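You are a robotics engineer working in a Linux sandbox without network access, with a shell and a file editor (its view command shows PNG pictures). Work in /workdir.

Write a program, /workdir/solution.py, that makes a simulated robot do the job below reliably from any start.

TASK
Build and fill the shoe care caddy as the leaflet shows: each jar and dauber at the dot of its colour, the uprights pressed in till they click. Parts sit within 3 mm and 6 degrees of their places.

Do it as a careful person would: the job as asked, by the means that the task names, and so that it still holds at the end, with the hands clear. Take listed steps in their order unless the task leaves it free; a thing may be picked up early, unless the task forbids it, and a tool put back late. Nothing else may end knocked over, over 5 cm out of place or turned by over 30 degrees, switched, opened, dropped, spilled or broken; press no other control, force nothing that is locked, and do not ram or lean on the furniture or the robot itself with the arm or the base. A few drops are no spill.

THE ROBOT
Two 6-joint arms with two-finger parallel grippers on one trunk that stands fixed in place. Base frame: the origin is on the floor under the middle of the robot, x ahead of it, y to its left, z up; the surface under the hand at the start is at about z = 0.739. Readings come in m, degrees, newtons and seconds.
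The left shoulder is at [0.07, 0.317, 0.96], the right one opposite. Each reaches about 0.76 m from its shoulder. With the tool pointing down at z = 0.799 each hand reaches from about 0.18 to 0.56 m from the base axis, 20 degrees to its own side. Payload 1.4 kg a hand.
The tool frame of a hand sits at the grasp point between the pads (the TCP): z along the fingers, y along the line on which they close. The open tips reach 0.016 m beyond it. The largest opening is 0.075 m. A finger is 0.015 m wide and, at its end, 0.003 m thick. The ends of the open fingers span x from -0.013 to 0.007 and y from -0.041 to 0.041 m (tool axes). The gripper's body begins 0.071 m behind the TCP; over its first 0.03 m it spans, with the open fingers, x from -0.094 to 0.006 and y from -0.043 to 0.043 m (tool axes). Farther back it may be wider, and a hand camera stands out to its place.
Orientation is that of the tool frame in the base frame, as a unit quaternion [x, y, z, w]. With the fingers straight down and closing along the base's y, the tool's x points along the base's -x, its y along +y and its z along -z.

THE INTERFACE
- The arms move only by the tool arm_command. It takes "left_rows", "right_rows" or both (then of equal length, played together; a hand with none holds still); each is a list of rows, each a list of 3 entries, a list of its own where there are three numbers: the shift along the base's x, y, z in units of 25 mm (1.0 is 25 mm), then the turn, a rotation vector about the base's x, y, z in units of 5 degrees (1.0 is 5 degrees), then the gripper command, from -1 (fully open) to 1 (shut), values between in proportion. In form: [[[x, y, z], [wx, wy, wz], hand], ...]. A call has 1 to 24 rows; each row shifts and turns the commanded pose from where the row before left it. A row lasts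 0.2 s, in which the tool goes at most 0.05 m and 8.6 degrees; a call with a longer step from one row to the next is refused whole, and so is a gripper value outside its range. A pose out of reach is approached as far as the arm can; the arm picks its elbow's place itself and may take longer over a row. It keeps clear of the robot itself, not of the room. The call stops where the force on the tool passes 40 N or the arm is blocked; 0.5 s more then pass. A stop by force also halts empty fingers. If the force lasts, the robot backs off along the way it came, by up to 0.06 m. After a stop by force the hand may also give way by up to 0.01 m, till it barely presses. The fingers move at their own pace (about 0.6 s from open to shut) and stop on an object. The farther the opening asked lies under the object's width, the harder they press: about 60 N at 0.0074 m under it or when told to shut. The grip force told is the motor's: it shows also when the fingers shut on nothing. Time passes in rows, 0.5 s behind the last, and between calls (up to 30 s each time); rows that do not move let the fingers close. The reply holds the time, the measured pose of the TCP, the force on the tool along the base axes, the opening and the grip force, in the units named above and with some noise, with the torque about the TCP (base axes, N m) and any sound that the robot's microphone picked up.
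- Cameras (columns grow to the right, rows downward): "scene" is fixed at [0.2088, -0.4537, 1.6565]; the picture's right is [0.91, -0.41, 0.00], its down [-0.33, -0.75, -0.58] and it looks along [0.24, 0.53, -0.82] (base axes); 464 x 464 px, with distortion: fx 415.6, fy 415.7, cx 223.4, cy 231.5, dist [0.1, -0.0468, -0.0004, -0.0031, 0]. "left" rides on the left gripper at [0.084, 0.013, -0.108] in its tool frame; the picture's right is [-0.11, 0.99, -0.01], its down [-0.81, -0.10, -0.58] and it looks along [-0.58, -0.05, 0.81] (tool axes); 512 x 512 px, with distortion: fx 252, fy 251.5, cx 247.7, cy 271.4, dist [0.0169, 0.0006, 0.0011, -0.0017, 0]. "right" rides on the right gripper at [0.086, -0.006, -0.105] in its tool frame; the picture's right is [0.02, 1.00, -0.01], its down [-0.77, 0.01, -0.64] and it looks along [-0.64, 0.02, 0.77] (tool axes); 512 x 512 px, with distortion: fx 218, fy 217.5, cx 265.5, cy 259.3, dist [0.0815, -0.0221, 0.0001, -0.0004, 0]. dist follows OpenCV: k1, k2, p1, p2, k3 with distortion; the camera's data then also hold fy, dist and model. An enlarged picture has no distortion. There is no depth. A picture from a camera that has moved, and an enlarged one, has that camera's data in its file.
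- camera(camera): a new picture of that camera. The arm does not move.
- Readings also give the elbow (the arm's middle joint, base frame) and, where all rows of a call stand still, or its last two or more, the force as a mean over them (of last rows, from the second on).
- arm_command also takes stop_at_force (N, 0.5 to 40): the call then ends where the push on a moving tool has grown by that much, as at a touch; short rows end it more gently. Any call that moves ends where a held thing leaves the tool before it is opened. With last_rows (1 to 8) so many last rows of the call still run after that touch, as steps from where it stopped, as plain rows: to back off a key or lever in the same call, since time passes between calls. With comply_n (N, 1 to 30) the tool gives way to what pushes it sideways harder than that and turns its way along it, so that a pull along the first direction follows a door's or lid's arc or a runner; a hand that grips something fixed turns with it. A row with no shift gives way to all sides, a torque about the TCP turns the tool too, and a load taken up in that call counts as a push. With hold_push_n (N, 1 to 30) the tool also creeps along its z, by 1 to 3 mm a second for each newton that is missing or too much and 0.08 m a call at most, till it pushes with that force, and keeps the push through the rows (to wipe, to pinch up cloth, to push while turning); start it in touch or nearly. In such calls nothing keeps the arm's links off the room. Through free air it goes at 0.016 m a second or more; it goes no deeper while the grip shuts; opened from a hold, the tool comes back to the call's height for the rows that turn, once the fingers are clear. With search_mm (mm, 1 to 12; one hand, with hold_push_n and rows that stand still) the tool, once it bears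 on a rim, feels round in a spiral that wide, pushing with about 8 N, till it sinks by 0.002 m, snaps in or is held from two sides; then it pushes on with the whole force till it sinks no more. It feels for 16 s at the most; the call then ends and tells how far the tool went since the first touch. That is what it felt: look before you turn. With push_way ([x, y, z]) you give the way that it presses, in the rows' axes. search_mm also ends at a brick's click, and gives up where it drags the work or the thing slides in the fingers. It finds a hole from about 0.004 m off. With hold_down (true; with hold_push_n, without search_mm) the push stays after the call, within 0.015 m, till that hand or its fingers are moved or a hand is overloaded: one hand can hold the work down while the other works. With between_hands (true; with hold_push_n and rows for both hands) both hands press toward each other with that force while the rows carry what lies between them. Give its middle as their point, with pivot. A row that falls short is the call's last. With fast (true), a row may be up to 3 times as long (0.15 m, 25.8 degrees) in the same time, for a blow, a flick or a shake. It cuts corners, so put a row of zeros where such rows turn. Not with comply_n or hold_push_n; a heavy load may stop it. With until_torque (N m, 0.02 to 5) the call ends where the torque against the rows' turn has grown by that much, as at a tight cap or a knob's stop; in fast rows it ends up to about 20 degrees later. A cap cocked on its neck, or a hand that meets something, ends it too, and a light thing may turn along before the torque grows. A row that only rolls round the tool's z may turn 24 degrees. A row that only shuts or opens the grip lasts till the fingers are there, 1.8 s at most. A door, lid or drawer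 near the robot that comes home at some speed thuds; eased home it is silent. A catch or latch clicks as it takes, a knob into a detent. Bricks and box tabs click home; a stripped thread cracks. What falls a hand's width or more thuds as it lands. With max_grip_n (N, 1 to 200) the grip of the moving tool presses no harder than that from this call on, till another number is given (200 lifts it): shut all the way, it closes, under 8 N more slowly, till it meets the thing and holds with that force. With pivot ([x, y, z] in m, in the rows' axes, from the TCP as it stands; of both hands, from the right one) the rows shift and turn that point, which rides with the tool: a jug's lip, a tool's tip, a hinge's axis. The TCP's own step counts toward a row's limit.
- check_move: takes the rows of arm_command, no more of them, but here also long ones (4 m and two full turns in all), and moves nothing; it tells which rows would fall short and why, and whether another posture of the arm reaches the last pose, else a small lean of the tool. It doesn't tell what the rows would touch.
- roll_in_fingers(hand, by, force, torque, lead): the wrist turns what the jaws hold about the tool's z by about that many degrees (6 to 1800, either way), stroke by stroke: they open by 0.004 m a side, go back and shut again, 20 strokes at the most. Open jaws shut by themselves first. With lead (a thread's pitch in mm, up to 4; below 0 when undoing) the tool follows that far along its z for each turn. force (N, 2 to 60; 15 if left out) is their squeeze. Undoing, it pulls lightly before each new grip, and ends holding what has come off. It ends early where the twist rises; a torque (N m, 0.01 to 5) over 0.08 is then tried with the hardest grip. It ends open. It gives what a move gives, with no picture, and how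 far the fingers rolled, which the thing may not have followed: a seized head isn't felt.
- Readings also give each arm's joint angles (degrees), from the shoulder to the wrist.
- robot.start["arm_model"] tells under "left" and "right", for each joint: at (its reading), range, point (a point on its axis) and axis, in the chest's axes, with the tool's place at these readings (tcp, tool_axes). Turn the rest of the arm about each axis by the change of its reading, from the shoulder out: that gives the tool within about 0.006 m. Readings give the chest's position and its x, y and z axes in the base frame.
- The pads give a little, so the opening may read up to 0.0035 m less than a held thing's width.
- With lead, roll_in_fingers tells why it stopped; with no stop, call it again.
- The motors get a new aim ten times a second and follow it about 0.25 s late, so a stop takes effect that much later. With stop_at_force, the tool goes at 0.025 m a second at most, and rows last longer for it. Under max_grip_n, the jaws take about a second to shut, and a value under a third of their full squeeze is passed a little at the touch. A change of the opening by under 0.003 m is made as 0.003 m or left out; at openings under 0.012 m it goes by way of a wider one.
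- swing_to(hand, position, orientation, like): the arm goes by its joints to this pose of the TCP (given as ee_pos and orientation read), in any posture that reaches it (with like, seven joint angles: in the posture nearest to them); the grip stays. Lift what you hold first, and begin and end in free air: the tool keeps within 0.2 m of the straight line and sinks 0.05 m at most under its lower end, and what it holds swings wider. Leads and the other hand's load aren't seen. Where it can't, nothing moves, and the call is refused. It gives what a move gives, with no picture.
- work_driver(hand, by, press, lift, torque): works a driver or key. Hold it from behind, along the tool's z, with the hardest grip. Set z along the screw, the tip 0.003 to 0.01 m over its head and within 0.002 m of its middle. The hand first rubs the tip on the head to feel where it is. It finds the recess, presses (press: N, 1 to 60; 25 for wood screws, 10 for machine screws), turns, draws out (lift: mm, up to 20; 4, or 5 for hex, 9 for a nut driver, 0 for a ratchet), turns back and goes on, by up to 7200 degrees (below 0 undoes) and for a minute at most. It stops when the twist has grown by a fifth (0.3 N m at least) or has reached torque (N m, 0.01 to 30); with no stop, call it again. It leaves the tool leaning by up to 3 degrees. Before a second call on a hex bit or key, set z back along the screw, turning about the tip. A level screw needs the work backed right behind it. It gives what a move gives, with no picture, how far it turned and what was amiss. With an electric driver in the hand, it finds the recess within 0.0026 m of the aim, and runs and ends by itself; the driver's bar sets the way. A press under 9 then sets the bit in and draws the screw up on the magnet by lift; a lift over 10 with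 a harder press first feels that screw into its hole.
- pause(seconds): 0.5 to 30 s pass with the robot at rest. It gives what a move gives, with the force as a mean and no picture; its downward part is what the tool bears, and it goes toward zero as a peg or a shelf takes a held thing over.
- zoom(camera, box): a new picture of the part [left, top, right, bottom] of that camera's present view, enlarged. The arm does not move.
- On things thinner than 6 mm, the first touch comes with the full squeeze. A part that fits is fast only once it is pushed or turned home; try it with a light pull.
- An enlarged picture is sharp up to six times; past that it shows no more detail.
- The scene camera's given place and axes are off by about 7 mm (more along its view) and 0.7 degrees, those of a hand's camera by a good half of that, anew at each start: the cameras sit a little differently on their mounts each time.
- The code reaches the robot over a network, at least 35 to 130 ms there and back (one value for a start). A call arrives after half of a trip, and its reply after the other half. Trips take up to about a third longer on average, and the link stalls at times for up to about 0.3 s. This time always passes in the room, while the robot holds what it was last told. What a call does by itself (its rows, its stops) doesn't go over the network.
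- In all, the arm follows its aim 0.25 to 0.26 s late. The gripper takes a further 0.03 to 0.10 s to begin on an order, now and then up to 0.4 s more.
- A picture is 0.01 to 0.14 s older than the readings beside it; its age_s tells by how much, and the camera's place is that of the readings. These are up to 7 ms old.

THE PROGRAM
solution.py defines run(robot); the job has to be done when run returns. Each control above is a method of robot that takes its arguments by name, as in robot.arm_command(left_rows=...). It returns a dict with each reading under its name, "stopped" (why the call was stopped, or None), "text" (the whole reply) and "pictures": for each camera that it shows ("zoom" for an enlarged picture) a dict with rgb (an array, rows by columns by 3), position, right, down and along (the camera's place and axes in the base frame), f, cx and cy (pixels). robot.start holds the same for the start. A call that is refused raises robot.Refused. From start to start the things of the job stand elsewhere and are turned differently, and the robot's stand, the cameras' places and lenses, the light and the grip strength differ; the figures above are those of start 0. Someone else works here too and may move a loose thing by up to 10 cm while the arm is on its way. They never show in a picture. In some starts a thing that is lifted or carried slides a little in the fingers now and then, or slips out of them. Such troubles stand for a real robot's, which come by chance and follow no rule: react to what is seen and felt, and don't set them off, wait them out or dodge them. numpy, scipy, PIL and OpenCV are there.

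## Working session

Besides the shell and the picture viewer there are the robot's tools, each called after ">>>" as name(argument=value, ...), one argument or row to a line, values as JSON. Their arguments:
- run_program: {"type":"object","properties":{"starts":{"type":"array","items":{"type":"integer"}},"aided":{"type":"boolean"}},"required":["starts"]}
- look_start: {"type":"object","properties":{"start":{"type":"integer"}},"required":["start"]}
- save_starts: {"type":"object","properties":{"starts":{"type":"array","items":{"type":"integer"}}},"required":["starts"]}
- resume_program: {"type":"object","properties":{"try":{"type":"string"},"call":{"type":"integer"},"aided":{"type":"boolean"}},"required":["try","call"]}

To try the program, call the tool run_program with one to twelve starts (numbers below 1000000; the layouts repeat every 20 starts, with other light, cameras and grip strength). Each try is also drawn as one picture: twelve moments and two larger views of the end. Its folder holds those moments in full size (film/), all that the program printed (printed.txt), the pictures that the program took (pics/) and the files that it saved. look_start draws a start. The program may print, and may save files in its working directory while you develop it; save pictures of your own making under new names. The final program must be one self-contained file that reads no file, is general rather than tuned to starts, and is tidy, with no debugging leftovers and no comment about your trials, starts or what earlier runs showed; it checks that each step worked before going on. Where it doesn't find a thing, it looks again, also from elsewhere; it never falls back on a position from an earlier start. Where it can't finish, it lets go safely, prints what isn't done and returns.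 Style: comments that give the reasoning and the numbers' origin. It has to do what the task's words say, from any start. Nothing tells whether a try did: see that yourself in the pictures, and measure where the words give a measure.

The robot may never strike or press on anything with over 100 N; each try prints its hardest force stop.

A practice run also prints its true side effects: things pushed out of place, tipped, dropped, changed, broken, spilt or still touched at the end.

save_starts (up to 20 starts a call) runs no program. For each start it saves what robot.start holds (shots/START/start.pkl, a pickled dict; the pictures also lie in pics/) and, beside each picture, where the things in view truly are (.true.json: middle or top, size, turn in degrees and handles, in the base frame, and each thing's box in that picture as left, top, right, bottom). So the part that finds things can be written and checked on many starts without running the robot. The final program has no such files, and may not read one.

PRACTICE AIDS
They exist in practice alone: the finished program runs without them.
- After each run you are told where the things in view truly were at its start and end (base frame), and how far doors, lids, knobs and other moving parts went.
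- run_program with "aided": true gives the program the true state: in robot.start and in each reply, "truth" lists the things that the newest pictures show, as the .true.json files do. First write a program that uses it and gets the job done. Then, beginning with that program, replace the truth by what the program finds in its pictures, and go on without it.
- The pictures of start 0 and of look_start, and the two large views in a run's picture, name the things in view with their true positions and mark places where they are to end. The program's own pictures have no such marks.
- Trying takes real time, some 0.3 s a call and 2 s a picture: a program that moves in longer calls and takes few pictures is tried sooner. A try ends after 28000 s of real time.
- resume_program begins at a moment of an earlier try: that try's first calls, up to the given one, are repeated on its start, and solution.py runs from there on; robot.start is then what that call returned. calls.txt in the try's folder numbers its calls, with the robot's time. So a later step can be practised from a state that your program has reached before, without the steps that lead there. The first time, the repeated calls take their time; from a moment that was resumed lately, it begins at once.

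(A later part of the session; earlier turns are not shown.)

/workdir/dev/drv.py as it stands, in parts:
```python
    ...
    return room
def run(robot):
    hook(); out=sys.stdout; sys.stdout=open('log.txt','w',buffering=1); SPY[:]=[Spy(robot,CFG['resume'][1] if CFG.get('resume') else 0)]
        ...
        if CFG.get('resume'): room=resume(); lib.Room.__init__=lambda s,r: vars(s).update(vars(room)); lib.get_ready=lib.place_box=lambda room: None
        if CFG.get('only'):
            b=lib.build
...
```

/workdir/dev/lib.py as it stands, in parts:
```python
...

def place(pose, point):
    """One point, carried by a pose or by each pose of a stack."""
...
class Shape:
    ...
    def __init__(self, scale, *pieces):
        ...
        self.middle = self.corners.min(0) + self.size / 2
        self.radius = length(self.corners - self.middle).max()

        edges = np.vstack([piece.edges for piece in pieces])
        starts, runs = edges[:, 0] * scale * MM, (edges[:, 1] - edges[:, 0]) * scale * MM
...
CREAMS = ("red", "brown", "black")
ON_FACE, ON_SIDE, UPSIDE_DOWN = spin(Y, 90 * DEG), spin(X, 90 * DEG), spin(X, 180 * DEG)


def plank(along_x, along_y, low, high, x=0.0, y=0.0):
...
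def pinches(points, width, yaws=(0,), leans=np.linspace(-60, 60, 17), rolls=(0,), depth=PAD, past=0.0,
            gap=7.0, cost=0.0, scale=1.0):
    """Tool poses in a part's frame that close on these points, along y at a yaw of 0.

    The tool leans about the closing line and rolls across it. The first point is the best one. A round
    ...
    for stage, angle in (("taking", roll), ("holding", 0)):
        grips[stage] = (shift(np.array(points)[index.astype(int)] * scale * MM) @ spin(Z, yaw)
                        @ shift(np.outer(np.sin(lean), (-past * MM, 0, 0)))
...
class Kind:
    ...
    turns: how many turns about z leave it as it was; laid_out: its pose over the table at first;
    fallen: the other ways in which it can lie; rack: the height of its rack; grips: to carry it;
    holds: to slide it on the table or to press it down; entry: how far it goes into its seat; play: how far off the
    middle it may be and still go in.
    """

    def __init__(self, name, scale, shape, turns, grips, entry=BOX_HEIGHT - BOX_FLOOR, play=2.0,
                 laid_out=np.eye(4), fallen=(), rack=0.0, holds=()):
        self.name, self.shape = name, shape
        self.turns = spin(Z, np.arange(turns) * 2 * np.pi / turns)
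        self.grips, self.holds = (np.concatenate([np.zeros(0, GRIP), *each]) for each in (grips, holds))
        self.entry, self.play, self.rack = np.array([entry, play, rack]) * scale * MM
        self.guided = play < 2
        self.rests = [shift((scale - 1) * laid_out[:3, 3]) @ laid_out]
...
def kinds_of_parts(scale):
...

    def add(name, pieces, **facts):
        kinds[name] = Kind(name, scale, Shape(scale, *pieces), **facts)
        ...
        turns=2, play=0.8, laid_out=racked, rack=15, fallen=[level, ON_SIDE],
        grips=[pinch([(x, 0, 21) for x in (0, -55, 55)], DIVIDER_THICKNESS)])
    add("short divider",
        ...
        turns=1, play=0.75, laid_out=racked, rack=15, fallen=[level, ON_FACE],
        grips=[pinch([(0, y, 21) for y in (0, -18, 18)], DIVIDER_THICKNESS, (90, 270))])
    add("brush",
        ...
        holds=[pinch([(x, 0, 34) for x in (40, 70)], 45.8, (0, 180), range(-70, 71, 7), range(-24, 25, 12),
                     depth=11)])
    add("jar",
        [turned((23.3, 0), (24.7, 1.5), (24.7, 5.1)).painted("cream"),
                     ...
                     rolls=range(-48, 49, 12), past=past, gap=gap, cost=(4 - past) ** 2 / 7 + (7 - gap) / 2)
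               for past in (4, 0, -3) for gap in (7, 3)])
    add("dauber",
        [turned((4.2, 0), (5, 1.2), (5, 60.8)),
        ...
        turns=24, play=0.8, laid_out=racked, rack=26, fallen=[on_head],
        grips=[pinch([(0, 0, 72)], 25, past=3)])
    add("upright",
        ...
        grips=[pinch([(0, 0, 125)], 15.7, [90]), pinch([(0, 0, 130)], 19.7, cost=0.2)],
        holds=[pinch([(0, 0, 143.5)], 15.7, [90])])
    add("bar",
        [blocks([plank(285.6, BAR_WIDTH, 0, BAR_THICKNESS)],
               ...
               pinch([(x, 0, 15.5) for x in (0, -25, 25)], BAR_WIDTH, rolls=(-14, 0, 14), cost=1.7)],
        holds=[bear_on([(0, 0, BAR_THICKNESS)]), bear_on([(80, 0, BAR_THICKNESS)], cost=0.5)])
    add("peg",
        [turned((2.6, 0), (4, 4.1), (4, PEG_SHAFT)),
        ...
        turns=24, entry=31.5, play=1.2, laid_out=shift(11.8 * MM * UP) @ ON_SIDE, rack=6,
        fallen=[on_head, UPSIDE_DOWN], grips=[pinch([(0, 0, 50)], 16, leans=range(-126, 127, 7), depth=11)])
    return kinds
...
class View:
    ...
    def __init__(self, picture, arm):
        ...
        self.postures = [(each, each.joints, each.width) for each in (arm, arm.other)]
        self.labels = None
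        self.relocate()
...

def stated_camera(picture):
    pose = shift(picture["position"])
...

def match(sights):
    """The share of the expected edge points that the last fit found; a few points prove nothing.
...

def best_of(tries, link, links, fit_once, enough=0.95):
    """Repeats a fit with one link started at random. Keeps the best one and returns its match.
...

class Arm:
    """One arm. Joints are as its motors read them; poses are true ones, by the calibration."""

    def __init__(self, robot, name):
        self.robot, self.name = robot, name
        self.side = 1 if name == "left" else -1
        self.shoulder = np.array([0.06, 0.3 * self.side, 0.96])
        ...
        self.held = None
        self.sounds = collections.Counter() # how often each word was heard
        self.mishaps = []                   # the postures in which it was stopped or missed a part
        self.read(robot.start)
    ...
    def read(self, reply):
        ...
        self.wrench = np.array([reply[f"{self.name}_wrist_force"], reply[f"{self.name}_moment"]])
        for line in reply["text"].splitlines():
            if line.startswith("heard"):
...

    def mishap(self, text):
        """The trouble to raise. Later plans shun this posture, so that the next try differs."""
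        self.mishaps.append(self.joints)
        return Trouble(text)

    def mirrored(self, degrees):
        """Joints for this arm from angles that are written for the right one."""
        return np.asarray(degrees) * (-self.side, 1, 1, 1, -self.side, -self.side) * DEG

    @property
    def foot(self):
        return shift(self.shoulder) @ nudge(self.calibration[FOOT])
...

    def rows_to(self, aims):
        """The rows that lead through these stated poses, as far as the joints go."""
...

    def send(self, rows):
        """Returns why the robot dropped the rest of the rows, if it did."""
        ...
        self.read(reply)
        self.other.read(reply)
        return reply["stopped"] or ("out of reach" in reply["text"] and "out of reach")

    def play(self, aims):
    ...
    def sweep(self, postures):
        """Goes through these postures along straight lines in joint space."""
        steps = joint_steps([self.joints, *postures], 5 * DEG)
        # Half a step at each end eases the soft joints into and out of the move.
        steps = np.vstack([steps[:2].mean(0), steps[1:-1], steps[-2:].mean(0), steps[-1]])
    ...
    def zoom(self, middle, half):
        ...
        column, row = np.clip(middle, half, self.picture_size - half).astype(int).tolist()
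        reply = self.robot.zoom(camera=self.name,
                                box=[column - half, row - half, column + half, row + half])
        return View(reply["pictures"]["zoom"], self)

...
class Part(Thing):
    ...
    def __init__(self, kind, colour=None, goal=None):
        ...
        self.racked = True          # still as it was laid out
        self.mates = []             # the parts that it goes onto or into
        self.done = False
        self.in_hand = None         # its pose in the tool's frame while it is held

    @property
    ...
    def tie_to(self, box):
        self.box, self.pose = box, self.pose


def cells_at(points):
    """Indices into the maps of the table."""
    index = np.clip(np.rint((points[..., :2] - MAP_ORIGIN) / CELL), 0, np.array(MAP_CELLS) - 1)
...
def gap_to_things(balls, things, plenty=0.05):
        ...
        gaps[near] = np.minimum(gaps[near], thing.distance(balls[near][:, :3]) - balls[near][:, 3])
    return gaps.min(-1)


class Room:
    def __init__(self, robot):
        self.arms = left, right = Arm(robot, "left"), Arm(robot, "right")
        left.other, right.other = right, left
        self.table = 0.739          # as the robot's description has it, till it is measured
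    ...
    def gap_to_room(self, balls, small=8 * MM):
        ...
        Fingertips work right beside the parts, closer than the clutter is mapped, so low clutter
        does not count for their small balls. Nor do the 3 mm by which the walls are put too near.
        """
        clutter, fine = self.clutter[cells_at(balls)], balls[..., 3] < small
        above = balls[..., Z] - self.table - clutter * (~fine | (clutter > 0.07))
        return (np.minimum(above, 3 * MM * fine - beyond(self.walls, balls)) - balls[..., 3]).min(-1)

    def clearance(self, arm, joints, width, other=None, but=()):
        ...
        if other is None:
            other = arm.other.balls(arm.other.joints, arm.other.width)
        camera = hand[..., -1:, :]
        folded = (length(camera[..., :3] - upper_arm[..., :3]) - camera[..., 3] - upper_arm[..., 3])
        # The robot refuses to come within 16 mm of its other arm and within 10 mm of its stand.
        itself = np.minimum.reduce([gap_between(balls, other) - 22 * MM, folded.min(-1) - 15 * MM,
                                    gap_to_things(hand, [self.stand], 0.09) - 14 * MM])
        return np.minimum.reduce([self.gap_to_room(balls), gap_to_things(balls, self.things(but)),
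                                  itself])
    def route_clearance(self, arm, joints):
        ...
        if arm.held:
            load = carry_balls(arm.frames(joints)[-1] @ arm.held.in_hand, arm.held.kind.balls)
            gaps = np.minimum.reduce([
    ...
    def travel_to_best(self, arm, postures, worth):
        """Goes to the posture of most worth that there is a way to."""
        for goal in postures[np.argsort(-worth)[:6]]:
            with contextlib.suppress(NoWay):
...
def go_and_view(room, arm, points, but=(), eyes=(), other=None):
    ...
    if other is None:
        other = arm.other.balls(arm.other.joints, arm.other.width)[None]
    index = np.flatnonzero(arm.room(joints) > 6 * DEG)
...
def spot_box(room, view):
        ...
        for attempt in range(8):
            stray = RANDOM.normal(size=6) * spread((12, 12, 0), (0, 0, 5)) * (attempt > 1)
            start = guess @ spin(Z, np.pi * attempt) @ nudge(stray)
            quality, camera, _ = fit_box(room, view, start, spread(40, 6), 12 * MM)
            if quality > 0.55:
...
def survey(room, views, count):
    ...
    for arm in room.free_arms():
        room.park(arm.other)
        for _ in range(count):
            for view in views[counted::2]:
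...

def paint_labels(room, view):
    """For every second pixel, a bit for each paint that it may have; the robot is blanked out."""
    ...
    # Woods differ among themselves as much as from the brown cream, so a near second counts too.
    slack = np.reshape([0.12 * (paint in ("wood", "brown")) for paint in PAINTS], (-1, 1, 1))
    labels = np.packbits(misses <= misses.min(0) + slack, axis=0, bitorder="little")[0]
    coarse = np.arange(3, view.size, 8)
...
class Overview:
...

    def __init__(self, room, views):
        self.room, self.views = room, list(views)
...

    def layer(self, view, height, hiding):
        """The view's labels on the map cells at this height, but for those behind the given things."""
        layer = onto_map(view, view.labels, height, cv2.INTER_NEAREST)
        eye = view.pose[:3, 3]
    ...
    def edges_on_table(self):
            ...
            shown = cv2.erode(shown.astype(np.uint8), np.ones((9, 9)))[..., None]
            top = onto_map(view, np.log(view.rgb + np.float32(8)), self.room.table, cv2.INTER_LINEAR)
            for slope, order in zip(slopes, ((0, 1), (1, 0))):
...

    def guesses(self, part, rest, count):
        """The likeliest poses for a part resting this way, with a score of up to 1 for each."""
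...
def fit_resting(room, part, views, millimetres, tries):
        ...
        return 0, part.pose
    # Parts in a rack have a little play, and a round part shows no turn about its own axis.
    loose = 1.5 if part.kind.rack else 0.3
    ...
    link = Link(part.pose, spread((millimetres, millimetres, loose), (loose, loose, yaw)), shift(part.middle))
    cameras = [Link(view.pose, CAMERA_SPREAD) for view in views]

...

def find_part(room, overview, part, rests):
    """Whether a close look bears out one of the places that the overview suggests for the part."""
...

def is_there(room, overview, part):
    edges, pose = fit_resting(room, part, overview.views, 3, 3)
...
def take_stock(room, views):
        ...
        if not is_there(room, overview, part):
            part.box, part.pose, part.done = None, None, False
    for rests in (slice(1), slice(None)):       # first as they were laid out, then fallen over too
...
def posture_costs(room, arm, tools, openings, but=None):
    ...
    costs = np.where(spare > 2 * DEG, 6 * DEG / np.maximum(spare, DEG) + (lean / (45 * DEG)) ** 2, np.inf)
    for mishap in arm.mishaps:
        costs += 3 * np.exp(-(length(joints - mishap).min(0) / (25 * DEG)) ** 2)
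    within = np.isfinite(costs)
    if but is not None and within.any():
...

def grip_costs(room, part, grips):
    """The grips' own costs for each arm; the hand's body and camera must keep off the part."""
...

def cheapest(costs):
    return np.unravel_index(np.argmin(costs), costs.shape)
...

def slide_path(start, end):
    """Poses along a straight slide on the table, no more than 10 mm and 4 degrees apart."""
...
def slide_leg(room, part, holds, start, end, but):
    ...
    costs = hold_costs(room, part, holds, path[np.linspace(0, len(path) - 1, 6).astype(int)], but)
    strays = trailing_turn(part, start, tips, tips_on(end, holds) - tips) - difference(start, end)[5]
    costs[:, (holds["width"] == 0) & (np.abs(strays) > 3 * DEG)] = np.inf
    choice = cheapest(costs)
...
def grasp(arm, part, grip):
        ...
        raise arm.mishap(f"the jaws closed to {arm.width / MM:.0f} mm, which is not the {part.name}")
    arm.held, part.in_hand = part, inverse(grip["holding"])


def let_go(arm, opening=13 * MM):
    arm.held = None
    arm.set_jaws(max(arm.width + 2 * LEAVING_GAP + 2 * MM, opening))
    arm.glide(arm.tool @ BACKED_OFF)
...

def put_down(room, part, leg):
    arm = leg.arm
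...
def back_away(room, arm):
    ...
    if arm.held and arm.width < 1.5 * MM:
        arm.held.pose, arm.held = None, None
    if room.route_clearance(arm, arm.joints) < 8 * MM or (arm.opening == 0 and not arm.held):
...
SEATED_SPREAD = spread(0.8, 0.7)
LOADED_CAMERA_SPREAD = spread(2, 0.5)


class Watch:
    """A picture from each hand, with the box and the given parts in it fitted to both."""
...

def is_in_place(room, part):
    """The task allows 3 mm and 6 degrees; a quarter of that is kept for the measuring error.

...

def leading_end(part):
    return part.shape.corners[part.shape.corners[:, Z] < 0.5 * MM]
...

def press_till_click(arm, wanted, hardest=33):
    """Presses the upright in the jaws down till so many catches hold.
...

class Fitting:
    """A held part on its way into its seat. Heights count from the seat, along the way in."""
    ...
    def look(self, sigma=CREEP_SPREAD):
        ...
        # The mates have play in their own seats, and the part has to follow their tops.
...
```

```bash
cd /workdir && sed -i "s/if 'left the tool' in l:/if 'left the tool' in l and l.startswith('!!'):/" tmp/s.py && python tmp/s.py
```

```text
020_start1 497 None stopped in row 3  calls [(497, 3), (498, 1)] 2 path mm 0.0 dz 0.0
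    ['497 807.7 s arm_command']
027_start3 575 None stopped in row 3  calls [(572, 1), (573, 1), (574, 6), (575, 13), (576, 1)] 5 path mm 70.0 dz -12.0
    ['572 869.5 s arm_command', '575 874.1 s arm_command']
027_start9 433 None stopped in row 9  calls [(433, 23), (434, 1)] 2 path mm 1.0 dz -1.0
    ['433 756.8 s arm_command']
030_start19 399 long divider stopped in row 8  calls [(352, 3), (353, 3), (356, 3), (357, 3), (359, 6), (360, 16), (400, 19)] 16 path mm 716.0 dz 166.0
    ['339 709.2 s arm_command', '399 849.0 s arm_command']
033_start48 438 brush stopped in row 3  calls [(435, 1), (436, 2), (437, 3), (439, 3)] 4 path mm 31.0 dz 29.0
    ['435 758.4 s arm_command', '438 762.9 s arm_command']
033_start48 439 None stopped in row 1  calls [(439, 3), (440, 1)] 2 path mm 2.0 dz 2.0
    ['439 763.9 s arm_command']
033_start48 665 red jar stopped in row 14  calls [(660, 1), (661, 2), (662, 3), (663, 3), (664, 5), (666, 18)] 6 path mm 395.0 dz 97.0
    ['660 1111.7 s arm_command', '665 1120.5 s arm_command']
```

```bash
cd /workdir && cp -r src src_033 && cat > tmp/e.py <<'E'
import sys; sys.path.insert(0,'tools'); from ed import *
# ---- B: catches
sub('40','''class Arm:
    """One arm. Joints are as its motors read them; poses are true ones, by the calibration."""

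    def __init__(self, robot, name):
        self.robot, self.name = robot, name
''','''class Catches:
    """Counts by ear how many of the uprights' catches hold: each snaps as it takes, and pops as it lets go."""

    def __init__(self):
        self.holding = 0

    def listen(self, reply):
        words = re.findall("[a-z]+", " ".join(re.findall("^heard.*", reply["text"], re.MULTILINE)))
        self.holding += words.count("snap") + words.count("click") - words.count("pop")


class Arm:
    """One arm. Joints are as its motors read them; poses are true ones, by the calibration."""

    def __init__(self, robot, name, catches):
        self.robot, self.name, self.catches = robot, name, catches
''')
sub('40','''        self.sounds = collections.Counter() # how often each word was heard
''','')
cut('40','''        for line in reply["text"].splitlines():''','''    def mishap(self''','\n')
sub('40','''        return Trouble(text)

''','''        return Trouble(text)

    def shunned(self, joints):
        """How many mishaps there were in each posture, or near it."""
        apart = length(joints[..., None, :] - np.reshape(self.mishaps, (-1, 6)))
        return np.exp(-(apart / (25 * DEG)) ** 2).sum(-1)

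''')
sub('40','''        self.other.read(reply)
        return reply''','''        self.other.read(reply)
        self.catches.listen(reply)
        return reply''')
sub('40','''        return View(reply["pictures"]["zoom"], self)''','''        self.catches.listen(reply)
        return View(reply["pictures"]["zoom"], self)''')
sub('65','''    for mishap in arm.mishaps:
        costs += 3 * np.exp(-(length(joints - mishap).min(0) / (25 * DEG)) ** 2)
''','''    costs += 3 * arm.shunned(joints).max(0)
''')
sub('50','''        self.arms = left, right = Arm(robot, "left"), Arm(robot, "right")
''','''        self.catches = Catches()
        self.arms = left, right = Arm(robot, "left", self.catches), Arm(robot, "right", self.catches)
''')
sub('50','''        self.done = False
''','''        self.done = False
        self.click_force = 0        # the push at which an upright's catch took
''')
# ---- C
sub('50','''        does not count for their small balls. Nor do the 3 mm by which the walls are put too near.
        """
        clutter, fine = self.clutter[cells_at(balls)], balls[..., 3] < small
        above = balls[..., Z] - self.table - clutter * (~fine | (clutter > 0.07))
''','''        does not count for their small balls, and they may graze the table. Nor do the 3 mm count by
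        which the walls are put too near.
        """
        clutter, fine = self.clutter[cells_at(balls)], balls[..., 3] < small
        above = balls[..., Z] - self.table - clutter * (~fine | (clutter > 0.07)) + 2 * MM * fine
''')
# ---- D
sub('50','''        itself = np.minimum.reduce([gap_between(balls, other) - 22 * MM, folded.min(-1) - 15 * MM,
                                    gap_to_things(hand, [self.stand], 0.09) - 14 * MM])
''','''        # The balls of the links are some 30 mm wider than these are flat.
        itself = np.minimum.reduce([gap_between(balls, other) - 22 * MM, folded.min(-1) - 15 * MM,
                                    gap_to_things(hand, [self.stand], 0.09) - 14 * MM,
                                    gap_to_things(balls[..., HAND_COUNT + 3:, :], [self.stand]) + 20 * MM])
''')
sub('50','''        for goal in postures[np.argsort(-worth)[:6]]:''','''        for goal in postures[np.argsort(-worth / (1 + 3 * arm.shunned(postures)))[:6]]:''')
# ---- B: pressing
cut('75','def press_till_click','class Fitting','''def press_till_click(arm, free_lead, wanted, hardest=PUSHES[-1]):
    """Presses the upright in the jaws down till so many catches hold. Returns the last push."""
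    start, push = arm.tool, 0
    for force in PUSHES:
        if arm.catches.holding < wanted and force <= hardest:
            joints, push = arm.joints_for(shift((arm.tool - start)[Z, 3] * UP) @ start), force
            arm.play([arm.pressing(joints, -each * UP) for each in (force - 3, force)])
    # Rocking frees an upright that is canted, but it would lever out one that has clicked before.
    if arm.catches.holding < wanted and arm.held:
        wiggle(arm, np.eye(4), 3 * MM)
    # Ease off in stages, or the wrist swings back.
    arm.play([advance(arm.stated_tool, free_lead + share * (arm.lead - free_lead)) for share in (0.7, 0.4, 0.1)])
    arm.play([advance(arm.stated_tool, free_lead)])
    return push


def press_home(room, upright, wanted):
    """Takes a seated upright by its tenon and presses it a little harder than it needed at first.

    Returns whether the hand got away from it without levering it out again.
    """
    but = [upright]
    cost, leg = slide_leg(room, upright, holds_at(room, upright, upright.pose, but), upright.pose, upright.pose, but)
    if np.isinf(cost):
        raise Trouble("there is no way to press an upright again")
    close_in(room, upright, leg)
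    free_lead = leg.arm.lead
    grasp(leg.arm, upright, leg.grip)
    leg.arm.held = None
    press_till_click(leg.arm, free_lead, wanted, upright.click_force + 6)
    holding = room.catches.holding
    let_go(leg.arm, CLEAR_OF_TENON)
    check_seated(room, upright)
    return room.catches.holding >= holding


''')
sub('75','''LOADED_CAMERA_SPREAD = spread(2, 0.5)
''','''LOADED_CAMERA_SPREAD = spread(2, 0.5)
PUSHES = (10, 16, 22, 28, 33)       # N; a push fit takes up to about 25, and the robot stops a call at 40
CLEAR_OF_TENON = 40 * MM            # an opening; a finger that rubs tilts an upright out of its catch
''')
sub('75','''arm.held, arm.caught + 1''','''arm.held, room.catches.holding + 1''')
cut('75','''    if part.kind.name == "upright":
        press_till_click(arm, wanted)''',None,'''    clicks = part.kind.name == "upright"
    if clicks:
        part.click_force = max(press_till_click(arm, fitting.free_lead, wanted), PUSHES[0])
    elif part.kind.guided:
        fitting.relax()
    silent = clicks and room.catches.holding < wanted
    part.tie_to(room.box)
    let_go(arm, CLEAR_OF_TENON * clicks)
    if not check_seated(room, part):
        raise Trouble(f"the {part.name} does not sit in its place")
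    if silent:
        raise Trouble("the upright did not click")
    part.done = True


def is_still_seated(room, part):
    """Looks at a part with both hands, from up to three pairs of places."""
    points, eyes = apply(part.pose, part.kind.balls[:, :3]), []
    for _ in range(3):
        for arm in room.arms:
            go_and_view(room, arm, points, [part], eyes[-2:])
            eyes.append((arm.tool @ arm.mount)[:3, 3])
        # Taking it out again has its risks too, so less is kept for the measuring error than at first.
        if check_seated(room, part, 0.9):
            return True
    return False
''')
sub('70','''def let_go(arm, opening=13 * MM):
    arm.held = None
    arm.set_jaws(max(arm.width + 2 * LEAVING_GAP + 2 * MM, opening))''','''def let_go(arm, opening=0.0):
    arm.held = None
    # To an opening under 12 mm the gripper goes by way of a wider one.
    arm.set_jaws(max(arm.width + 2 * LEAVING_GAP + 2 * MM, opening, 13 * MM))''')
cut('75','def is_in_place','def leading_end','''def is_in_place(room, part, share):
    """Whether a part is within this share of the 3 mm and 6 degrees that the task allows.

    Height is what the cameras measure worst, and a part that was felt to bear has no error in it.
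    """
    middle = shift(part.shape.middle)
    miss = difference(seat_of(room, part) @ middle, part.pose @ middle)
    return length(miss[:3] * (1, 1, 0.6)) < share * 3 * MM and length(miss[3:]) < share * 6 * DEG


''')
sub('75','''def check_seated(room, part):
''','''def check_seated(room, part, share=0.75):
    """Measures a part against the box. A quarter of the task's tolerance is kept for the error of that."""
''')
sub('75','is_in_place(room, part)\n','is_in_place(room, part, share)\n')
# ---- job
cut('80','def secure_uprights','def run','''def secure_uprights(room, uprights):
    """Bar and pegs may lever an upright out of its catch, and the sound does not tell which.

    The one nearest to where a hand last worked comes first.
    """
    hands = np.array([arm.tool[:3, 3] for arm in room.arms])
    for upright in sorted(uprights, key=lambda upright: upright.distance(hands).min()):
        if room.catches.holding < len(uprights):
            if not any(press_home(room, upright, len(uprights)) for _ in range(3)):
                print("An upright was pressed home three times, but it may have left its catch again.")
    # A snap right behind a pop goes unheard. Both are pressed home now, so none is owing any more.
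    room.catches.holding = len(uprights)


def build(room):
    """Takes the leaflet's steps in their order. Gives up when one of them has failed eight times."""
    failures, legs = collections.Counter(), collections.Counter()
    troubled = box_placed = False
    # Nothing but friction keeps the jars and the brush in place, so they are measured again at the end.
    unchecked = [part for part in room.parts if not part.kind.guided]
    while True:
        part = next((part for part in room.parts if not part.done), None)
        uprights = [each for each in room.parts if each.kind.name == "upright" and each.done]
        try:
            if troubled:
                recover(room, failures[part])
                troubled = False
            elif not box_placed:
                # The job can be done where the box stands, so two tries at moving it are enough.
                box_placed = failures[part] > 0
                place_box(room)
                box_placed = True
            elif room.catches.holding != len(uprights) and len(room.free_arms()) == 2:
                secure_uprights(room, uprights)
            elif part:
                legs[part] += 1
                advance_part(room, part)
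            elif unchecked:
                unchecked[-1].done = is_still_seated(room, unchecked[-1])
                unchecked.pop()
            else:
                return
        except Trouble as trouble:
            print(f"Trouble: {trouble}.")
            failures[part] += 1
            troubled = True
        if failures[part] == 8 or legs[part] == 20:
            return


''')
sub('80','room.arms[0].caught < 2','room.catches.holding < 2')
sub('80','''    look_everywhere(room, [], min(3 + failures, 6))
''','''    look_everywhere(room, [], min(3 + failures, 6))
    # The wide views are good to a few millimetres, enough to tell a part that was knocked aside.
    for part in room.parts:
        part.done = part.done and is_in_place(room, part, 2.5)
''')
E
python tmp/e.py && grep -n "caught\|sounds" src/*.py; cat dev/t15.py dev/t17.py | head -60
```

```text
"""offline test of the search on recorded wide views; a truth oracle stands for the close look"""
from t17 import *
from syn import true_pose
def test(run):
    room=fresh(run,first_cp(run)); calls=[l.split() for l in open('/workdir/runs/'+run+'/calls.txt')]
    V=[v for v in views_of(run,room,0,first_cp(run)) if v.wide][:56]; G=gauge_of(run); T=truth_at(run,V[-1].call)
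    room.box.pose=G@true_pose(room.box,[t for t in T if t['name']=='caddy box'][0]); room.bare[:]=False; room.racks[:]=0
    for p in room.parts: p.pose=None; p.racked=True
    out=[]; fr=lib.fit_resting; gs=Overview.guesses; log=[]
    def err(part,pose): return min([length(place(pose,part.shape.middle)-place(G,t['centre'])) for t in T if t['name'].endswith(part.kind.name) and (part.colour or '') in t['name']],default=9)
    def fr2(room,part,*a):
        e,p=fr(room,part,*a); log.append((e,err(part,p)<.012)); return e,p
    def gs2(s,part,*a):
        g=gs(s,part,*a); C.extend(x for x,_ in g); return g
    def lc(room,part,*a):
        ok=err(part,part.pose)<.012; log[:]=[max(log[i:i+6]) for i in range(len(log)-6*len(C),len(log),6)] if part.name=='upright' else log; out.append((part.name[:2]+part.kind.name[:2])*(len(log)>0)+('' if ok else 'X'))
        if log and part is not room.box:
            z=list(zip(C,log[-len(C):])); f=lambda good:'%d+%d'%max([(100*c,100*e) for c,(e,o) in z if o==good],key=sum,default=(0,0))
            out[-1]+=f(True)+'/'+f(False)
        log.clear(); C.clear(); return ok
    C=[]; lib.fit_resting=fr2; lib.look_closely=lc; Overview.guesses=gs2
    t=time.time(); take_stock(room,V); print(run,*out,'%.0fs'%(time.time()-t)); lib.fit_resting=fr; Overview.guesses=gs
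    return room,V
if __name__=='__main__':
    for d in sorted(x for a in sys.argv[1:] for x in glob.glob('/workdir/runs/'+a+'*')): test(d[14:])
from vw import *
def fresh(run,n):
    room=cp(run,n); K=kinds_of_parts(room.scale)
    for p in [room.box]+room.parts: p.kind=K[p.kind.name]; p.shape=p.kind.shape
    room.stand=Room(__import__('syn').Dummy(0)).stand
    for a in room.arms: vars(a).setdefault('mishaps',[]); vars(a).setdefault('sounds',collections.Counter())
    vars(room).setdefault('sides',[]); return room
if __name__=='__main__':
  for run,n in (('021_start3',665),('021_start3',706),('021_start2',640)):
    room=fresh(run,n); p=room.parts[3]; c,leg=plan_carry(room,p); print(c,leg.arm.name,p.box is not None,leg.end is not None)
```

```bash
cd /workdir && cat > tmp/e.py <<'E'
import sys; sys.path.insert(0,'tools'); from ed import *
# ---- calls
cut('40','    def send(self, rows):','        return reply["stopped"]','''    def call(self, control, **arguments):
        try:
            reply = control(**arguments)
        except self.robot.Refused as refusal:
            self.aim = self.stated_tool
            raise self.mishap(f"the robot refused a call: {refusal}") from None
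        self.catches.listen(reply)
        return reply

    def send(self, rows):
        """Returns why the robot dropped the rest of the rows, if it did."""
        reply = self.call(self.robot.arm_command, **{f"{self.name}_rows": rows})
        self.read(reply)
        self.other.read(reply)
''')
cut('40','        reply = self.robot.zoom(camera','        return View(reply','''        reply = self.call(self.robot.zoom, camera=self.name,
                          box=[column - half, row - half, column + half, row + half])
''')
sub('40','''        steps = joint_steps([self.joints, *postures], 5 * DEG)
''','''        steps = joint_steps([self.joints, *postures], (3 if self.held else 5) * DEG)
''')
sub('40','''    def rows_to(self, aims):''','''    def load_balls(self, joints):
        return carry_balls(self.frames(joints)[-1] @ self.held.in_hand, self.held.kind.balls)

    def present_balls(self):
        """Balls that fill the arm where it is, with what it holds."""
        balls = self.balls(self.joints, self.width)
        return np.vstack([balls, self.load_balls(self.joints)]) if self.held else balls

    def rows_to(self, aims):''')
sub('50','''            other = arm.other.balls(arm.other.joints, arm.other.width)
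''','''            other = arm.other.present_balls()
''')
cut('50','''            load = carry_balls(arm.frames''','        return gaps\n','''            load = arm.load_balls(joints)
            gaps = np.minimum.reduce([
                gaps, self.gap_to_room(load, 0), gap_to_things(load, self.things() + [self.stand]),
                gap_between(load, arm.other.present_balls())])
''')
sub('55','arm.other.balls(arm.other.joints, arm.other.width)[None]','arm.other.present_balls()[None]')
sub('50','''        self.mates = [] ''','''        self.askew = False          # not level on the table, so it may be tilted in any way
        self.lost_at = None         # its last pose before it went missing
        self.refuted = []           # the places where it seemed to be and was not
        self.mates = [] ''')
sub('50','''        self.box, self.pose = box, self.pose
''','''        self.box, self.pose = box, self.pose

    def lose(self, last_pose):
        self.box, self.pose, self.done, self.lost_at = None, None, False, last_pose
''')
# ---- geometry
sub('10','''def place(pose, point):''','''def strays(count, sigma):
    """Random poses round the origin, with these six standard deviations."""
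    changes = RANDOM.normal(size=(count, 6)) * sigma
    poses = shift(changes[:, :3])
    poses[:, :3, :3] = Rotation.from_rotvec(changes[:, 3:]).as_matrix()
    return poses


def place(pose, point):''')
sub('65','''    strays = trailing_turn(part, start, tips, tips_on(end, holds) - tips) - difference(start, end)[5]
    costs[:, (holds["width"] == 0) & (np.abs(strays) > 3 * DEG)] = np.inf''','''    misses = trailing_turn(part, start, tips, tips_on(end, holds) - tips) - difference(start, end)[5]
    costs[:, (holds["width"] == 0) & (np.abs(misses) > 3 * DEG)] = np.inf''')
sub('75','''        strays = [place(mate.pose''','''        leans = [place(mate.pose''')
sub('75','np.mean(strays or','np.mean(leans or')
sub('55','''            stray = RANDOM.normal(size=6) * spread((12, 12, 0), (0, 0, 5)) * (attempt > 1)
            start = guess @ spin(Z, np.pi * attempt) @ nudge(stray)
''','''            stray = strays(1, spread((12, 12, 0), (0, 0, 5)) * (attempt > 1))[0]
            start = guess @ spin(Z, np.pi * attempt) @ stray
''')
# ---- A
sub('30','self.labels = None','self.labels = {}')
sub('60','def paint_labels(room, view):','def paint_labels(room, view, lenience):')
sub('60','''    slack = np.reshape([0.12 * (paint in ("wood", "brown")) for paint in PAINTS], (-1, 1, 1))
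''','''    slack = np.reshape([0.12 * (paint in ("wood", "dark wood", "brown")) for paint in PAINTS], (-1, 1, 1))
    slack = slack + lenience * (misses.argmin(0) != PAINTS.index("table"))
''')
cut('60','''    def __init__(self, room, views):''','    def layer','''    def __init__(self, room, views, lenience=0.0):
        self.room, self.views = room, list(views)
        for view in views:
            if lenience not in view.labels:
                view.labels[lenience] = paint_labels(room, view, lenience)
        self.labels = {view: view.labels[lenience] for view in views}

''')
sub('60','onto_map(view, view.labels, height','onto_map(view, self.labels[view], height')
cut('60','''            top = onto_map(view, np.log''','    def guesses','''            slopes += shown * slopes_of(onto_map(view, view.rgb, self.room.table, cv2.INTER_LINEAR))
            count += shown
        edges, normals = edges_of(slopes / count)
        return CELL_PLACES[edges], normals[:, ::-1]

''')
sub('30','''def stated_camera(picture):''','''def slopes_of(rgb):
    """Contrast across the columns and across the rows, in per cent; the filter gives 48 for a step of 1."""
    logs = np.log(rgb + np.float32(8))
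    return np.array([cv2.Sobel(logs, -1, *order, ksize=5) for order in ((1, 0), (0, 1))]) * 100 / 48


def edges_of(slopes):
    """Which pixels lie on an edge with 4 % contrast, and 8 % somewhere along it, and their normals."""
    edges = cv2.Canny(*(50 * slopes).astype(np.int16), 50 * 4, 50 * 8, L2gradient=True) > 0
    slopes = slopes[:, edges]
    strongest = np.hypot(*slopes).argmax(1)
    return edges, unit(slopes[:, np.arange(len(strongest)), strongest].T)


def stated_camera(picture):''')
cut('30','def match(sights):','def best_of','''def rarity(steps):
    """Any straight strip has a plank's long edges, so the edges of a rarer direction count for more."""
    ways = np.abs(steps).argmax(1)
    weights = (np.bincount(ways)[ways] + 20.0) ** -0.8
    return weights / weights.sum()


def match(sights):
    """The share of the expected edge points that the last fit found; a few points prove nothing."""
    found = np.concatenate([sight.found for sight in sights])
    return found @ rarity(np.vstack([sight.steps for sight in sights])) * min(len(found) / 30, 1)


''')
cut('60','def find_part','def is_there','''def is_borne_out(room, overview, part):
    """Whether a close look finds the part where it seems to be."""
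    with contextlib.suppress(Trouble):
        if look_closely(room, part, 3, overview.views):
            return True
    part.refuted.append(part.middle)
    return False


def doubt(part):
    """What counts against the part's pose because a close look has failed there before."""
    return 0.15 * sum(length(part.middle - middle) < 0.02 for middle in part.refuted)


def find_part(room, overview, part, rests):
    """Whether the part is at one of the places on the table that the overview suggests for it."""
    candidates = []
    for rest in rests:
        part.racked, part.askew = rest is part.kind.rests[0], False
        # Colour does not tell how a standing upright is turned, nor which way round the box is.
        unclear = {"upright": range(0, 180, 30), "box": (0, 180)} if rest[Z, Z] > 0.9 else {}
        turns = spin(Z, np.radians(unclear.get(part.kind.name, [0])))
        for colour, guess in overview.guesses(part, rest, 4 + min(len(part.refuted), 4)):
            fits = []
            for part.pose in guess @ turns:
                fits.append(fit_resting(room, part, overview.views, 3, 1 + 2 // len(turns)))
            edges, pose = max(fits, key=lambda each: each[0])
            # The kit is laid out round its box; far things are more likely to be something else.
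            remote = 0.5 * length(part.middle - room.box.middle)
            candidates.append((colour + edges - remote - doubt(part), pose, part.racked))
    for _, part.pose, part.racked in sorted(candidates, key=lambda candidate: -candidate[0])[:3]:
        if is_borne_out(room, overview, part):
            return True
    return False


def new_edge_distances(room, view):
    """For each of eight directions, the pixels' distances from such an edge that no known thing explains."""
    edges, normals = edges_of(slopes_of(view.rgb))
    ways = np.full(edges.shape, np.nan)
    ways[edges] = np.arctan2(normals[:, X], -normals[:, Y])
    for thing in room.things():
        points = apply(inverse(view.pose) @ thing.pose, thing.shape.points)
        index = thing.shape.edges_seen_from(place(inverse(thing.pose), view.pose[:3, 3]))
        for pixel in view.pixels(points[index]).astype(int):
            cv2.circle(ways, pixel, 2, np.nan, cv2.FILLED)
    alike = [np.abs(np.sin(ways - way)) < np.sin(20 * DEG) for way in np.arange(8) * np.pi / 8]
    return np.array([cv2.distanceTransform(np.uint8(~each), cv2.DIST_L2, 3) for each in alike])


def tumbled_guesses(room, overview, part):
    """The likeliest poses for a part that fell near where it was lost, onto anything and on any face."""
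    shape, middle = part.shape, shift(part.shape.middle)
    below = (*place(part.lost_at, shape.middle)[:2], room.table)
    views = best_views(overview.views, circle(below + 0.04 * UP, 0.08), room.things(), 6)
    distances = [new_edge_distances(room, view) for view in views]
    paints = sum({1 << PAINTS.index(part.colour if paint == "cream" else paint) for paint in shape.paints if paint})
    tops = np.full(MAP_CELLS, room.table)
    solids = [apply(thing.pose, solid) for thing in room.things() for solid in thing.shape.solids]
    for solid in sorted(solids, key=lambda solid: solid[:, Z].max()):
        fill_cells(tops, solid, solid[:, Z].max())

    def best(poses, window):
        """Of poses that are turned about alike, the one with the best edges and colour, with its score."""
        scores = np.zeros(len(poses))
        for view, distance in zip(views, distances):
            local = inverse(view.pose) @ poses
            index = shape.edges_seen_from(inverse(local[0])[:3, 3])
            index = index[np.searchsorted(np.cumsum(rarity(shape.steps[index])), np.arange(0.01, 1, 0.025))]
            pixels = view.pixels(apply(local, shape.points[index]))
            runs = view.pixels(apply(local, shape.points[index] + shape.steps[index])) - pixels
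            ways = np.rint(np.arctan2(runs[..., Y], runs[..., X]) * 8 / np.pi).astype(int) % 8
            rim, inner = (tuple(np.clip(each, 0, view.size - 1).astype(int).T[::-1])
                          for each in (pixels + 0.5, (0.6 * pixels + 0.4 * pixels.mean(1, keepdims=True)) / 2))
            misses = distance[(ways.T, *rim)] * local[:, Z, 3] / view.focal
            scores += (np.exp(-(misses / window) ** 2) + 0.4 * (overview.labels[view][inner] & paints > 0)).mean(0)
        return scores.max(), poses[scores.argmax()]

    def landings(rest):
        """Poses in one random turn, each let down till it touches something; racks add to that."""
        turn = spin(Z, RANDOM.uniform(0, 2 * np.pi)) @ strays(1, spread(0, RANDOM.uniform(0, 30)))[0] @ rest
        poses = shift(below - place(turn, shape.middle)) @ strays(400, spread((60, 60, 0), 0)) @ turn
        points = apply(poses, part.kind.balls[:, :3])
        lifts = (tops[cells_at(points)] - points[..., Z]).max(1) + RANDOM.exponential(4 * MM, len(poses))
        return shift(np.outer(lifts - 2 * MM, UP)) @ poses

    # The best of many landings are shaken ever less, and judged ever more strictly.
    found = [best(landings(rest), 6 * MM) for rest in RANDOM.choice(part.kind.rests, 600) @ RANDOM.choice(FLIPS, 600)]
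    for count, millimetres in ((150, 6), (60, 4), (40, 3), (30, 2), (20, 1.5)):
        sigma = spread(millimetres, millimetres * MM / shape.arms / DEG)
        found = [best(pose @ middle @ strays(200, np.outer(np.linspace(0, 1.3, 200), sigma)) @ inverse(middle),
                      (millimetres / 2 + 2) * MM)
                 for _, pose in sorted(found, key=lambda each: -each[0])[:count]]
    return [pose for _, pose in found]


def find_fallen(room, overview, part):
    """Whether a part that slipped or was knocked has come to lie in its seat, or on other things."""
    part.racked, part.askew, candidates = False, True, []
    for part.pose in [room.box.pose @ part.goal, *tumbled_guesses(room, overview, part)]:
        edges, part.pose = fit_resting(room, part, overview.views, 2, 3)
        candidates.append((edges, part.pose, part.middle))
    for _ in range(3):
        _, part.pose, _ = max(candidates, key=lambda candidate: candidate[0] - doubt(part, candidate[2]))
        if is_borne_out(room, overview, part):
            return True
    return False


''')
sub('60','''def doubt(part):
    """What counts against the part's pose because a close look has failed there before."""
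    return 0.15 * sum(length(part.middle - middle) < 0.02 for middle in part.refuted)''','''def doubt(part, middle):
    """What counts against a place because a close look has not found the part there."""
    return 0.15 * sum(length(middle - other) < 0.02 for other in part.refuted)''')
sub('60','remote - doubt(part),','remote - doubt(part, part.middle),')
cut('60','''            part.box, part.pose, part.done = None, None, False''',None,'''            part.lose(part.pose)
    # First as they were laid out, then fallen over too, then also in colours that are less usual.
    for rests, lenience in ((slice(1), 0), (slice(None), 0), (slice(None), 0.1)):
        for part in sorted(room.parts, key=lambda part: SEARCH_ORDER.index(part.kind.name)):
            if part.pose is None and not find_part(room, Overview(room, views, lenience), part, part.kind.rests[rests]):
                part.pose = None
            if part.pose is None and part.lost_at is not None and not rests.stop:
                part.pose = part.pose if find_fallen(room, Overview(room, views, lenience), part) else None
    find_walls(room, overview)
    map_clutter(room, overview)


def look_everywhere(room, views, count):
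    """Surveys the table and takes stock; from more places if a part is still missing."""
    for _ in range(2):
        for arm in room.arms:
            room.park(arm)
        # A missing part may be anywhere, and a jar on the rim of the box is 80 mm high.
        room.clutter = np.maximum(room.clutter, 0.09)
        take_stock(room, survey(room, views, count))
        if all(part.pose is not None for part in room.parts):
            break
''')
cut('60','''    # Parts in a rack have a little play''','    cameras = [Link(view.pose, CAMERA_SPREAD) for view in views]','''    if part.askew:
        link = Link(part.pose, spread(millimetres, millimetres * MM / part.shape.arms / DEG),
                    part.pose @ shift(part.shape.middle))
    else:
        # Parts in a rack have a little play, and a round part shows no turn about its own axis.
        loose = 1.5 if part.kind.rack else 0.3
        reach = length((part.corners - part.middle)[:, :2]).max()
        yaw = 0.1 if len(part.kind.turns) > 2 and abs(part.pose[Z, Z]) > 0.9 else millimetres * MM / reach / DEG
        link = Link(part.pose, spread((millimetres, millimetres, loose), (loose, loose, yaw)), shift(part.middle))
''')
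sub('20','''        self.radius = length(self.corners - self.middle).max()
''','''        self.radius = length(self.corners - self.middle).max()
        self.arms = np.sqrt(self.size @ self.size - self.size ** 2) / 2     # how far it reaches from each axis
''')
sub('25','''spin(X, 90 * DEG), spin(X, 180 * DEG)
''','''spin(X, 90 * DEG), spin(X, 180 * DEG)
FLIPS = np.array([np.eye(4), *(spin(axis, np.pi) for axis in (X, Y, Z))])
''')
sub('70','arm.held.pose, arm.held = None, None','arm.held.lose(arm.tool @ arm.held.in_hand)\n        arm.held = None')
sub('70','    arm.held, part.in_hand = part, inverse(grip["holding"])','    arm.held, part.in_hand, part.askew = part, inverse(grip["holding"]), False')
sub('70','''    room.park(arm.other)
    arm.opening = opening_for''','''    if arm.other.held is not part:
        room.park(arm.other)
    arm.opening = opening_for''')
sub('70','''def put_down(room''','''def hand_over(room, part, give, take):
    pick_up(room, part, give)
    tool = give.end @ inverse(part.in_hand)
    room.travel(give.arm, give.arm.joints_for(tool))
    give.arm.settle(tool, 2 * MM)
    part.askew = True
    close_in(room, part, take)
    grasp(take.arm, part, take.grip)
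    let_go(give.arm)


def put_down(room''')
sub('65','''def slide_path(start, end):''','''def plan_handover(room, part):
    """For a part that fell wrong side up: one hand takes it as it can, and the other from that one.

    Returns the two legs, or None.
    """
    kind, but, count = part.kind, [part], 60000
    start = Stop(room, part, kind.rescues, part.pose, LIFT, but)
    seating = seat_stop(room, part, kind.grips, room.box.pose, but).costs
    giving = start.costs + grip_costs(room, part, kind.rescues, 0)
    taking = np.minimum(seating, seating.min() + 2 * REGRIP_COST) + grip_costs(room, part, kind.grips)

    def is_clear(*legs):
        stages = [leg.arm.joints_for(leg.end @ leg.grip["taking"] @ [np.eye(4), BACKED_OFF]) for leg in legs]
        balls = [leg.arm.balls(joints[0], leg.grip["opening"]) for leg, joints in zip(legs, stages)]
        return all(room.clearance(leg.arm, joints, leg.grip["opening"], other, but).min() > 2 * MM
                   for leg, joints, other in zip(legs, stages, balls[::-1]))

    options = []
    for giver, taker in ((0, 1), (1, 0)):
        # Meetings at random, between the shoulders and so high that the part clears all on the table.
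        poses = (shift(RANDOM.uniform((0.3, -0.15, 0), (0.5, 0.15, 0.1), (count, 3))
                       + (room.table + TALLEST + part.shape.radius) * UP)
                 @ strays(count, spread(0, 100)) @ shift(-part.shape.middle))
        alike = poses @ RANDOM.choice(kind.turns, count)
        gives, takes = (RANDOM.choice(np.argsort(costs)[:np.clip(np.isfinite(costs).sum(), 1, 60)], count)
                        for costs in (giving[giver], taking[taker]))
        costs = giving[giver, gives] + taking[taker, takes]
        for arm, tools in ((giver, poses @ kind.rescues["taking"][gives]), (taker, alike @ kind.grips["taking"][takes])):
            costs += posture_costs(room, room.arms[arm], np.stack([tools, tools @ BACKED_OFF]), 0) / 2
        for index in np.argsort(costs)[:np.isfinite(costs).sum()]:
            give = Leg(room.arms[giver], kind.rescues[gives[index]], start.pose_for((giver, gives[index])), poses[index])
            take = Leg(room.arms[taker], kind.grips[takes[index]], alike[index], alike[index])
            if is_clear(give, take):
                options.append((costs[index], (give, take)))
                break
    print("HANDOVER", [round(each[0], 1) for each in options], giving.min(1).round(1), taking.min(1).round(1))
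    return min(options, key=lambda option: option[0], default=(np.inf, None))[1]


def slide_path(start, end):''')
cut('65','def grip_costs','def cheapest','''def grip_costs(room, part, grips, first_ball=FINGER_COUNT):
    """The grips' own costs for each arm; the hand's balls from the given one on must keep off the part."""
    own = [Thing(part.name, part.shape, np.eye(4))]
    hands = [arm.hand_balls(grips["width"] + 12 * MM)[:, first_ball:] for arm in room.arms]
    gaps = np.array([gap_to_things(carry_balls(grips["taking"], hand), own) for hand in hands])
    return np.where(gaps > 4 * MM, grips["cost"], np.inf)


''')
# ---- rescues
sub('25','''            gap=7.0, cost=0.0, scale=1.0):
    """Tool poses in a part's frame that close on these points, along y at a yaw of 0.
''','''            gap=7.0, cost=0.0, scale=1.0, axes=np.eye(4)):
    """Tool poses in a part's frame that close on these points, along y of the axes at a yaw of 0.
''')
sub('25','* scale * MM) @ spin(Z, yaw)','* scale * MM) @ axes @ spin(Z, yaw)')
cut('25','''    fallen: the other ways''','''        self.entry, self.play''','''    fallen: the other ways in which it can lie; rack: the height of its rack; grips: to carry it;
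    holds: to slide it on the table or to press it down; rescues: to lift it however it has fallen;
    entry: how far it goes into its seat; play: how far off the middle it may be and still go in.
    """

    def __init__(self, name, scale, shape, turns, grips, entry=BOX_HEIGHT - BOX_FLOOR, play=2.0,
                 laid_out=np.eye(4), fallen=(), rack=0.0, holds=(), rescues=()):
        self.name, self.shape = name, shape
        self.turns = spin(Z, np.arange(turns) * 2 * np.pi / turns)
        self.grips, self.holds, self.rescues = (np.concatenate([np.zeros(0, GRIP), *each])
                                                for each in (grips, holds, rescues))
''')
sub('25','''    def add(name, pieces''','''    def all_round(axis, width, *points, **more):
        """Pinches that close along this axis, from every side, with wide jaws and with narrow ones."""
        return np.concatenate([pinch(grid(*points), width, (0, 180), range(0, 360, 15), gap=gap, cost=(7 - gap) / 2,
                                     axes=(spin(Z, 90 * DEG), level, ON_SIDE)[axis], **more) for gap in (7, 3)])

    def add(name, pieces''')
sub('25','''(0, -55, 55)], DIVIDER_THICKNESS)])''','''(0, -55, 55)], DIVIDER_THICKNESS)],
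        rescues=[all_round(Y, DIVIDER_THICKNESS, (0, -55, 55, -92, 92), [0], (7, 21)),
                 all_round(Z, DIVIDER_HEIGHT, (0, -55, 55, -90, 90), [0], [14], depth=14.5)])''')
sub('25','''DIVIDER_THICKNESS, (90, 270))])''','''DIVIDER_THICKNESS, (90, 270))],
        rescues=[all_round(X, DIVIDER_THICKNESS, [0], (-31, 31), (7, 21)),
                 all_round(Z, DIVIDER_HEIGHT, [0], (-29, -20, 20, 30), [14], depth=14.5)])''')
sub('25','''                     depth=11)])
    add("jar",''','''                     depth=11)],
        rescues=[all_round(Y, 45.8, (-40, 40), [0], [35]), all_round(Y, 38, (-40, 40), [0], [9]),
                 all_round(Z, 45.3, (-40, 40), (-12, 12), [22.6])])
    add("jar",''')
sub('25','''for gap in (7, 3)])
    add("dauber",''','''for gap in (7, 3)],
        rescues=[all_round(Y, 50, [0], [0], (7, 20), past=3), all_round(Z, 45, (0, 15), [0], [22.5])])
    add("dauber",''')
sub('25','''25, past=3)])''','''25, past=3)], rescues=[all_round(Y, 10, [0], [0], (30, 10), depth=11)])''')
sub('25','''15.7, [90])])
    add("bar",''','''15.7, [90])],
        rescues=[all_round(X, 15.7, [0], (-10, 10), (70, 25)), all_round(Y, 39.7, [0], [0], (70, 25), depth=11)])
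    add("bar",''')
sub('25','''cost=0.5)])
    add("peg",''','''cost=0.5)],
        rescues=[all_round(Y, BAR_WIDTH, (-35, 35, -80, 80), [0], [8], depth=11),
                 all_round(Z, BAR_THICKNESS, (-35, 35, -80, 80), (-9, 9), [8])])
    add("peg",''')
sub('25','''127, 7), depth=11)])''','''127, 7), depth=11)],
        rescues=[all_round(Y, 8, [0], [0], [9], depth=13)])''')
# ---- job
cut('80','''    if cost > 4 and not (holder''','''        if not holder:
            pick_up''','''    if cost > 4 and not (holder or part.kind.rack or part.box or part.askew) and (draw := plan_draw(room, part)):
        slide(room, part, draw)
        stray = 20
    elif cost > 15 and not (holder or part.racked) and (legs := plan_handover(room, part)):
        hand_over(room, part, *legs)
        return
    else:
        if np.isinf(cost):
            if holder or not len(part.kind.holds) or not (clearing := plan_clearing(room, part)):
                raise Trouble(f"there is no way to bring the {part.name} to its place")
            part, leg = clearing
''')
sub('80','''    for arm in room.arms:
        back_away(room, arm)
''','''    for arm in sorted(room.arms, key=lambda arm: bool(arm.held)):
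        back_away(room, arm)
''')
sub('80','(back_away, set_aside, Room.park)','(back_away, set_aside, back_away, set_aside, Room.park)')
# ---- dev driver: induced drops
sub('dev/drv.py','''        if CFG.get('only'):''','''        if CFG.get('drop'): induce()
        if CFG.get('only'):''')
sub('dev/drv.py','''def run(robot):''','''def induce():
    rng=np.random.default_rng(int(abs(SPY[0].start['pictures']['left']['f'])*1000)); send=lib.Arm.send; up=lib.pick_up; left={}; seen=collections.Counter()
    def pick(room,part,leg):
        seen[part]+=1; left.clear(); up(room,part,leg)
        if seen[part]==1 and rng.random()<CFG['drop']: left[part]=int(rng.integers(*CFG.get('when',(3,40))))
    def snd(a,rows):
        if a.held in left and a.opening==0:
            k=left[a.held]; left[a.held]-=len(rows)
            if k<len(rows):
                print('DROP',a.held.name,SPY[0].n); left.clear(); z=[[0,0,0],[0,0,0]]; o=max(1-2*(a.width+.014)/.075,-1)
                send(a,(rows[:k]+[r[:2]+[o] for r in rows[k:k+2]]+[z+[o]])[-24:]); send(a,[z+[1]]); return 'the held thing left the tool'
        return send(a,rows)
    lib.pick_up=pick; lib.Arm.send=snd; ff=lib.find_fallen
    def fallen(room,ov,part):
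        pickle.dump((room,ov,part),gzip.open('ff%d.pkl'%SPY[0].n,'wb',1)); n=SPY[0].n; ok=ff(room,ov,part); print('FALLEN',n,part.name,ok); return ok
    lib.find_fallen=fallen
def run(robot):''')
E
python tmp/e.py && python tools/build.py drv && sed -i "s/    vars(room).setdefault('sides',\[\]); return room/    for p in [room.box]+room.parts:\n        for k,v in vars(Part(p.kind)).items(): vars(p).setdefault(k,v)\n    vars(room).setdefault('sides',[]); return room/" dev/t17.py && grep -n "labels" dev/vw.py; cd dev && timeout 550 python t15.py 033_start43 033_start40
```

```text
033_start40 upup50+83/23+14 upup51+84/30+49 baba81+93/72+55 brbr65+86/53+57 blja66+85/19+26 brja81+86/31+38 reja80+87/24+31 blda52+76/17+33 brda58+84/0+0 reda48+89/0+0 lolo65+93/54+56 shsh77+94/57+58 shsh70+92/50+57 pepe74+85/28+52 pepe74+85/28+51 45s
033_start43 upup48+88/34+19 upup33+88/34+19 baba66+92/64+51 brbr53+86/41+48 blja76+86/35+41 brja79+83/28+37 reja83+85/36+46 blda49+83/15+36 brda61+86/18+88 reda49+85/0+0 lolo58+87/45+51 shsh77+91/56+67 shsh74+86/56+67 pepe60+64/57+59 pepe35+91/56+64 61s
```

```bash
cd /workdir && cat > tmp/e.py <<'E'
import sys; sys.path.insert(0,'tools'); from ed import *
sub('dev/drv.py','''                b(room)
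''','''                skip=[p for p in room.parts if p.done]; ip,ss=lib.is_in_place,lib.is_still_seated
                lib.is_in_place=lambda r,p,s: p in skip or ip(r,p,s); lib.is_still_seated=lambda r,p: p in skip or ss(r,p)
                room.catches.holding=sum(p.name=='upright' for p in skip)
                b(room)
''')
sub('dev/drv.py','''    lib.find_fallen=fallen
''','''    lib.find_fallen=fallen; rec=lib.recover
    def recover(room,failures):
        if failures>CFG.get('patience',3): raise KeyError('patience')
        rec(room,failures)
    lib.recover=recover
''')
E
python tmp/e.py; echo "dict(drop=1.0)" > dev/cfg.txt; python tools/build.py drv
```

```text
(no output)
```

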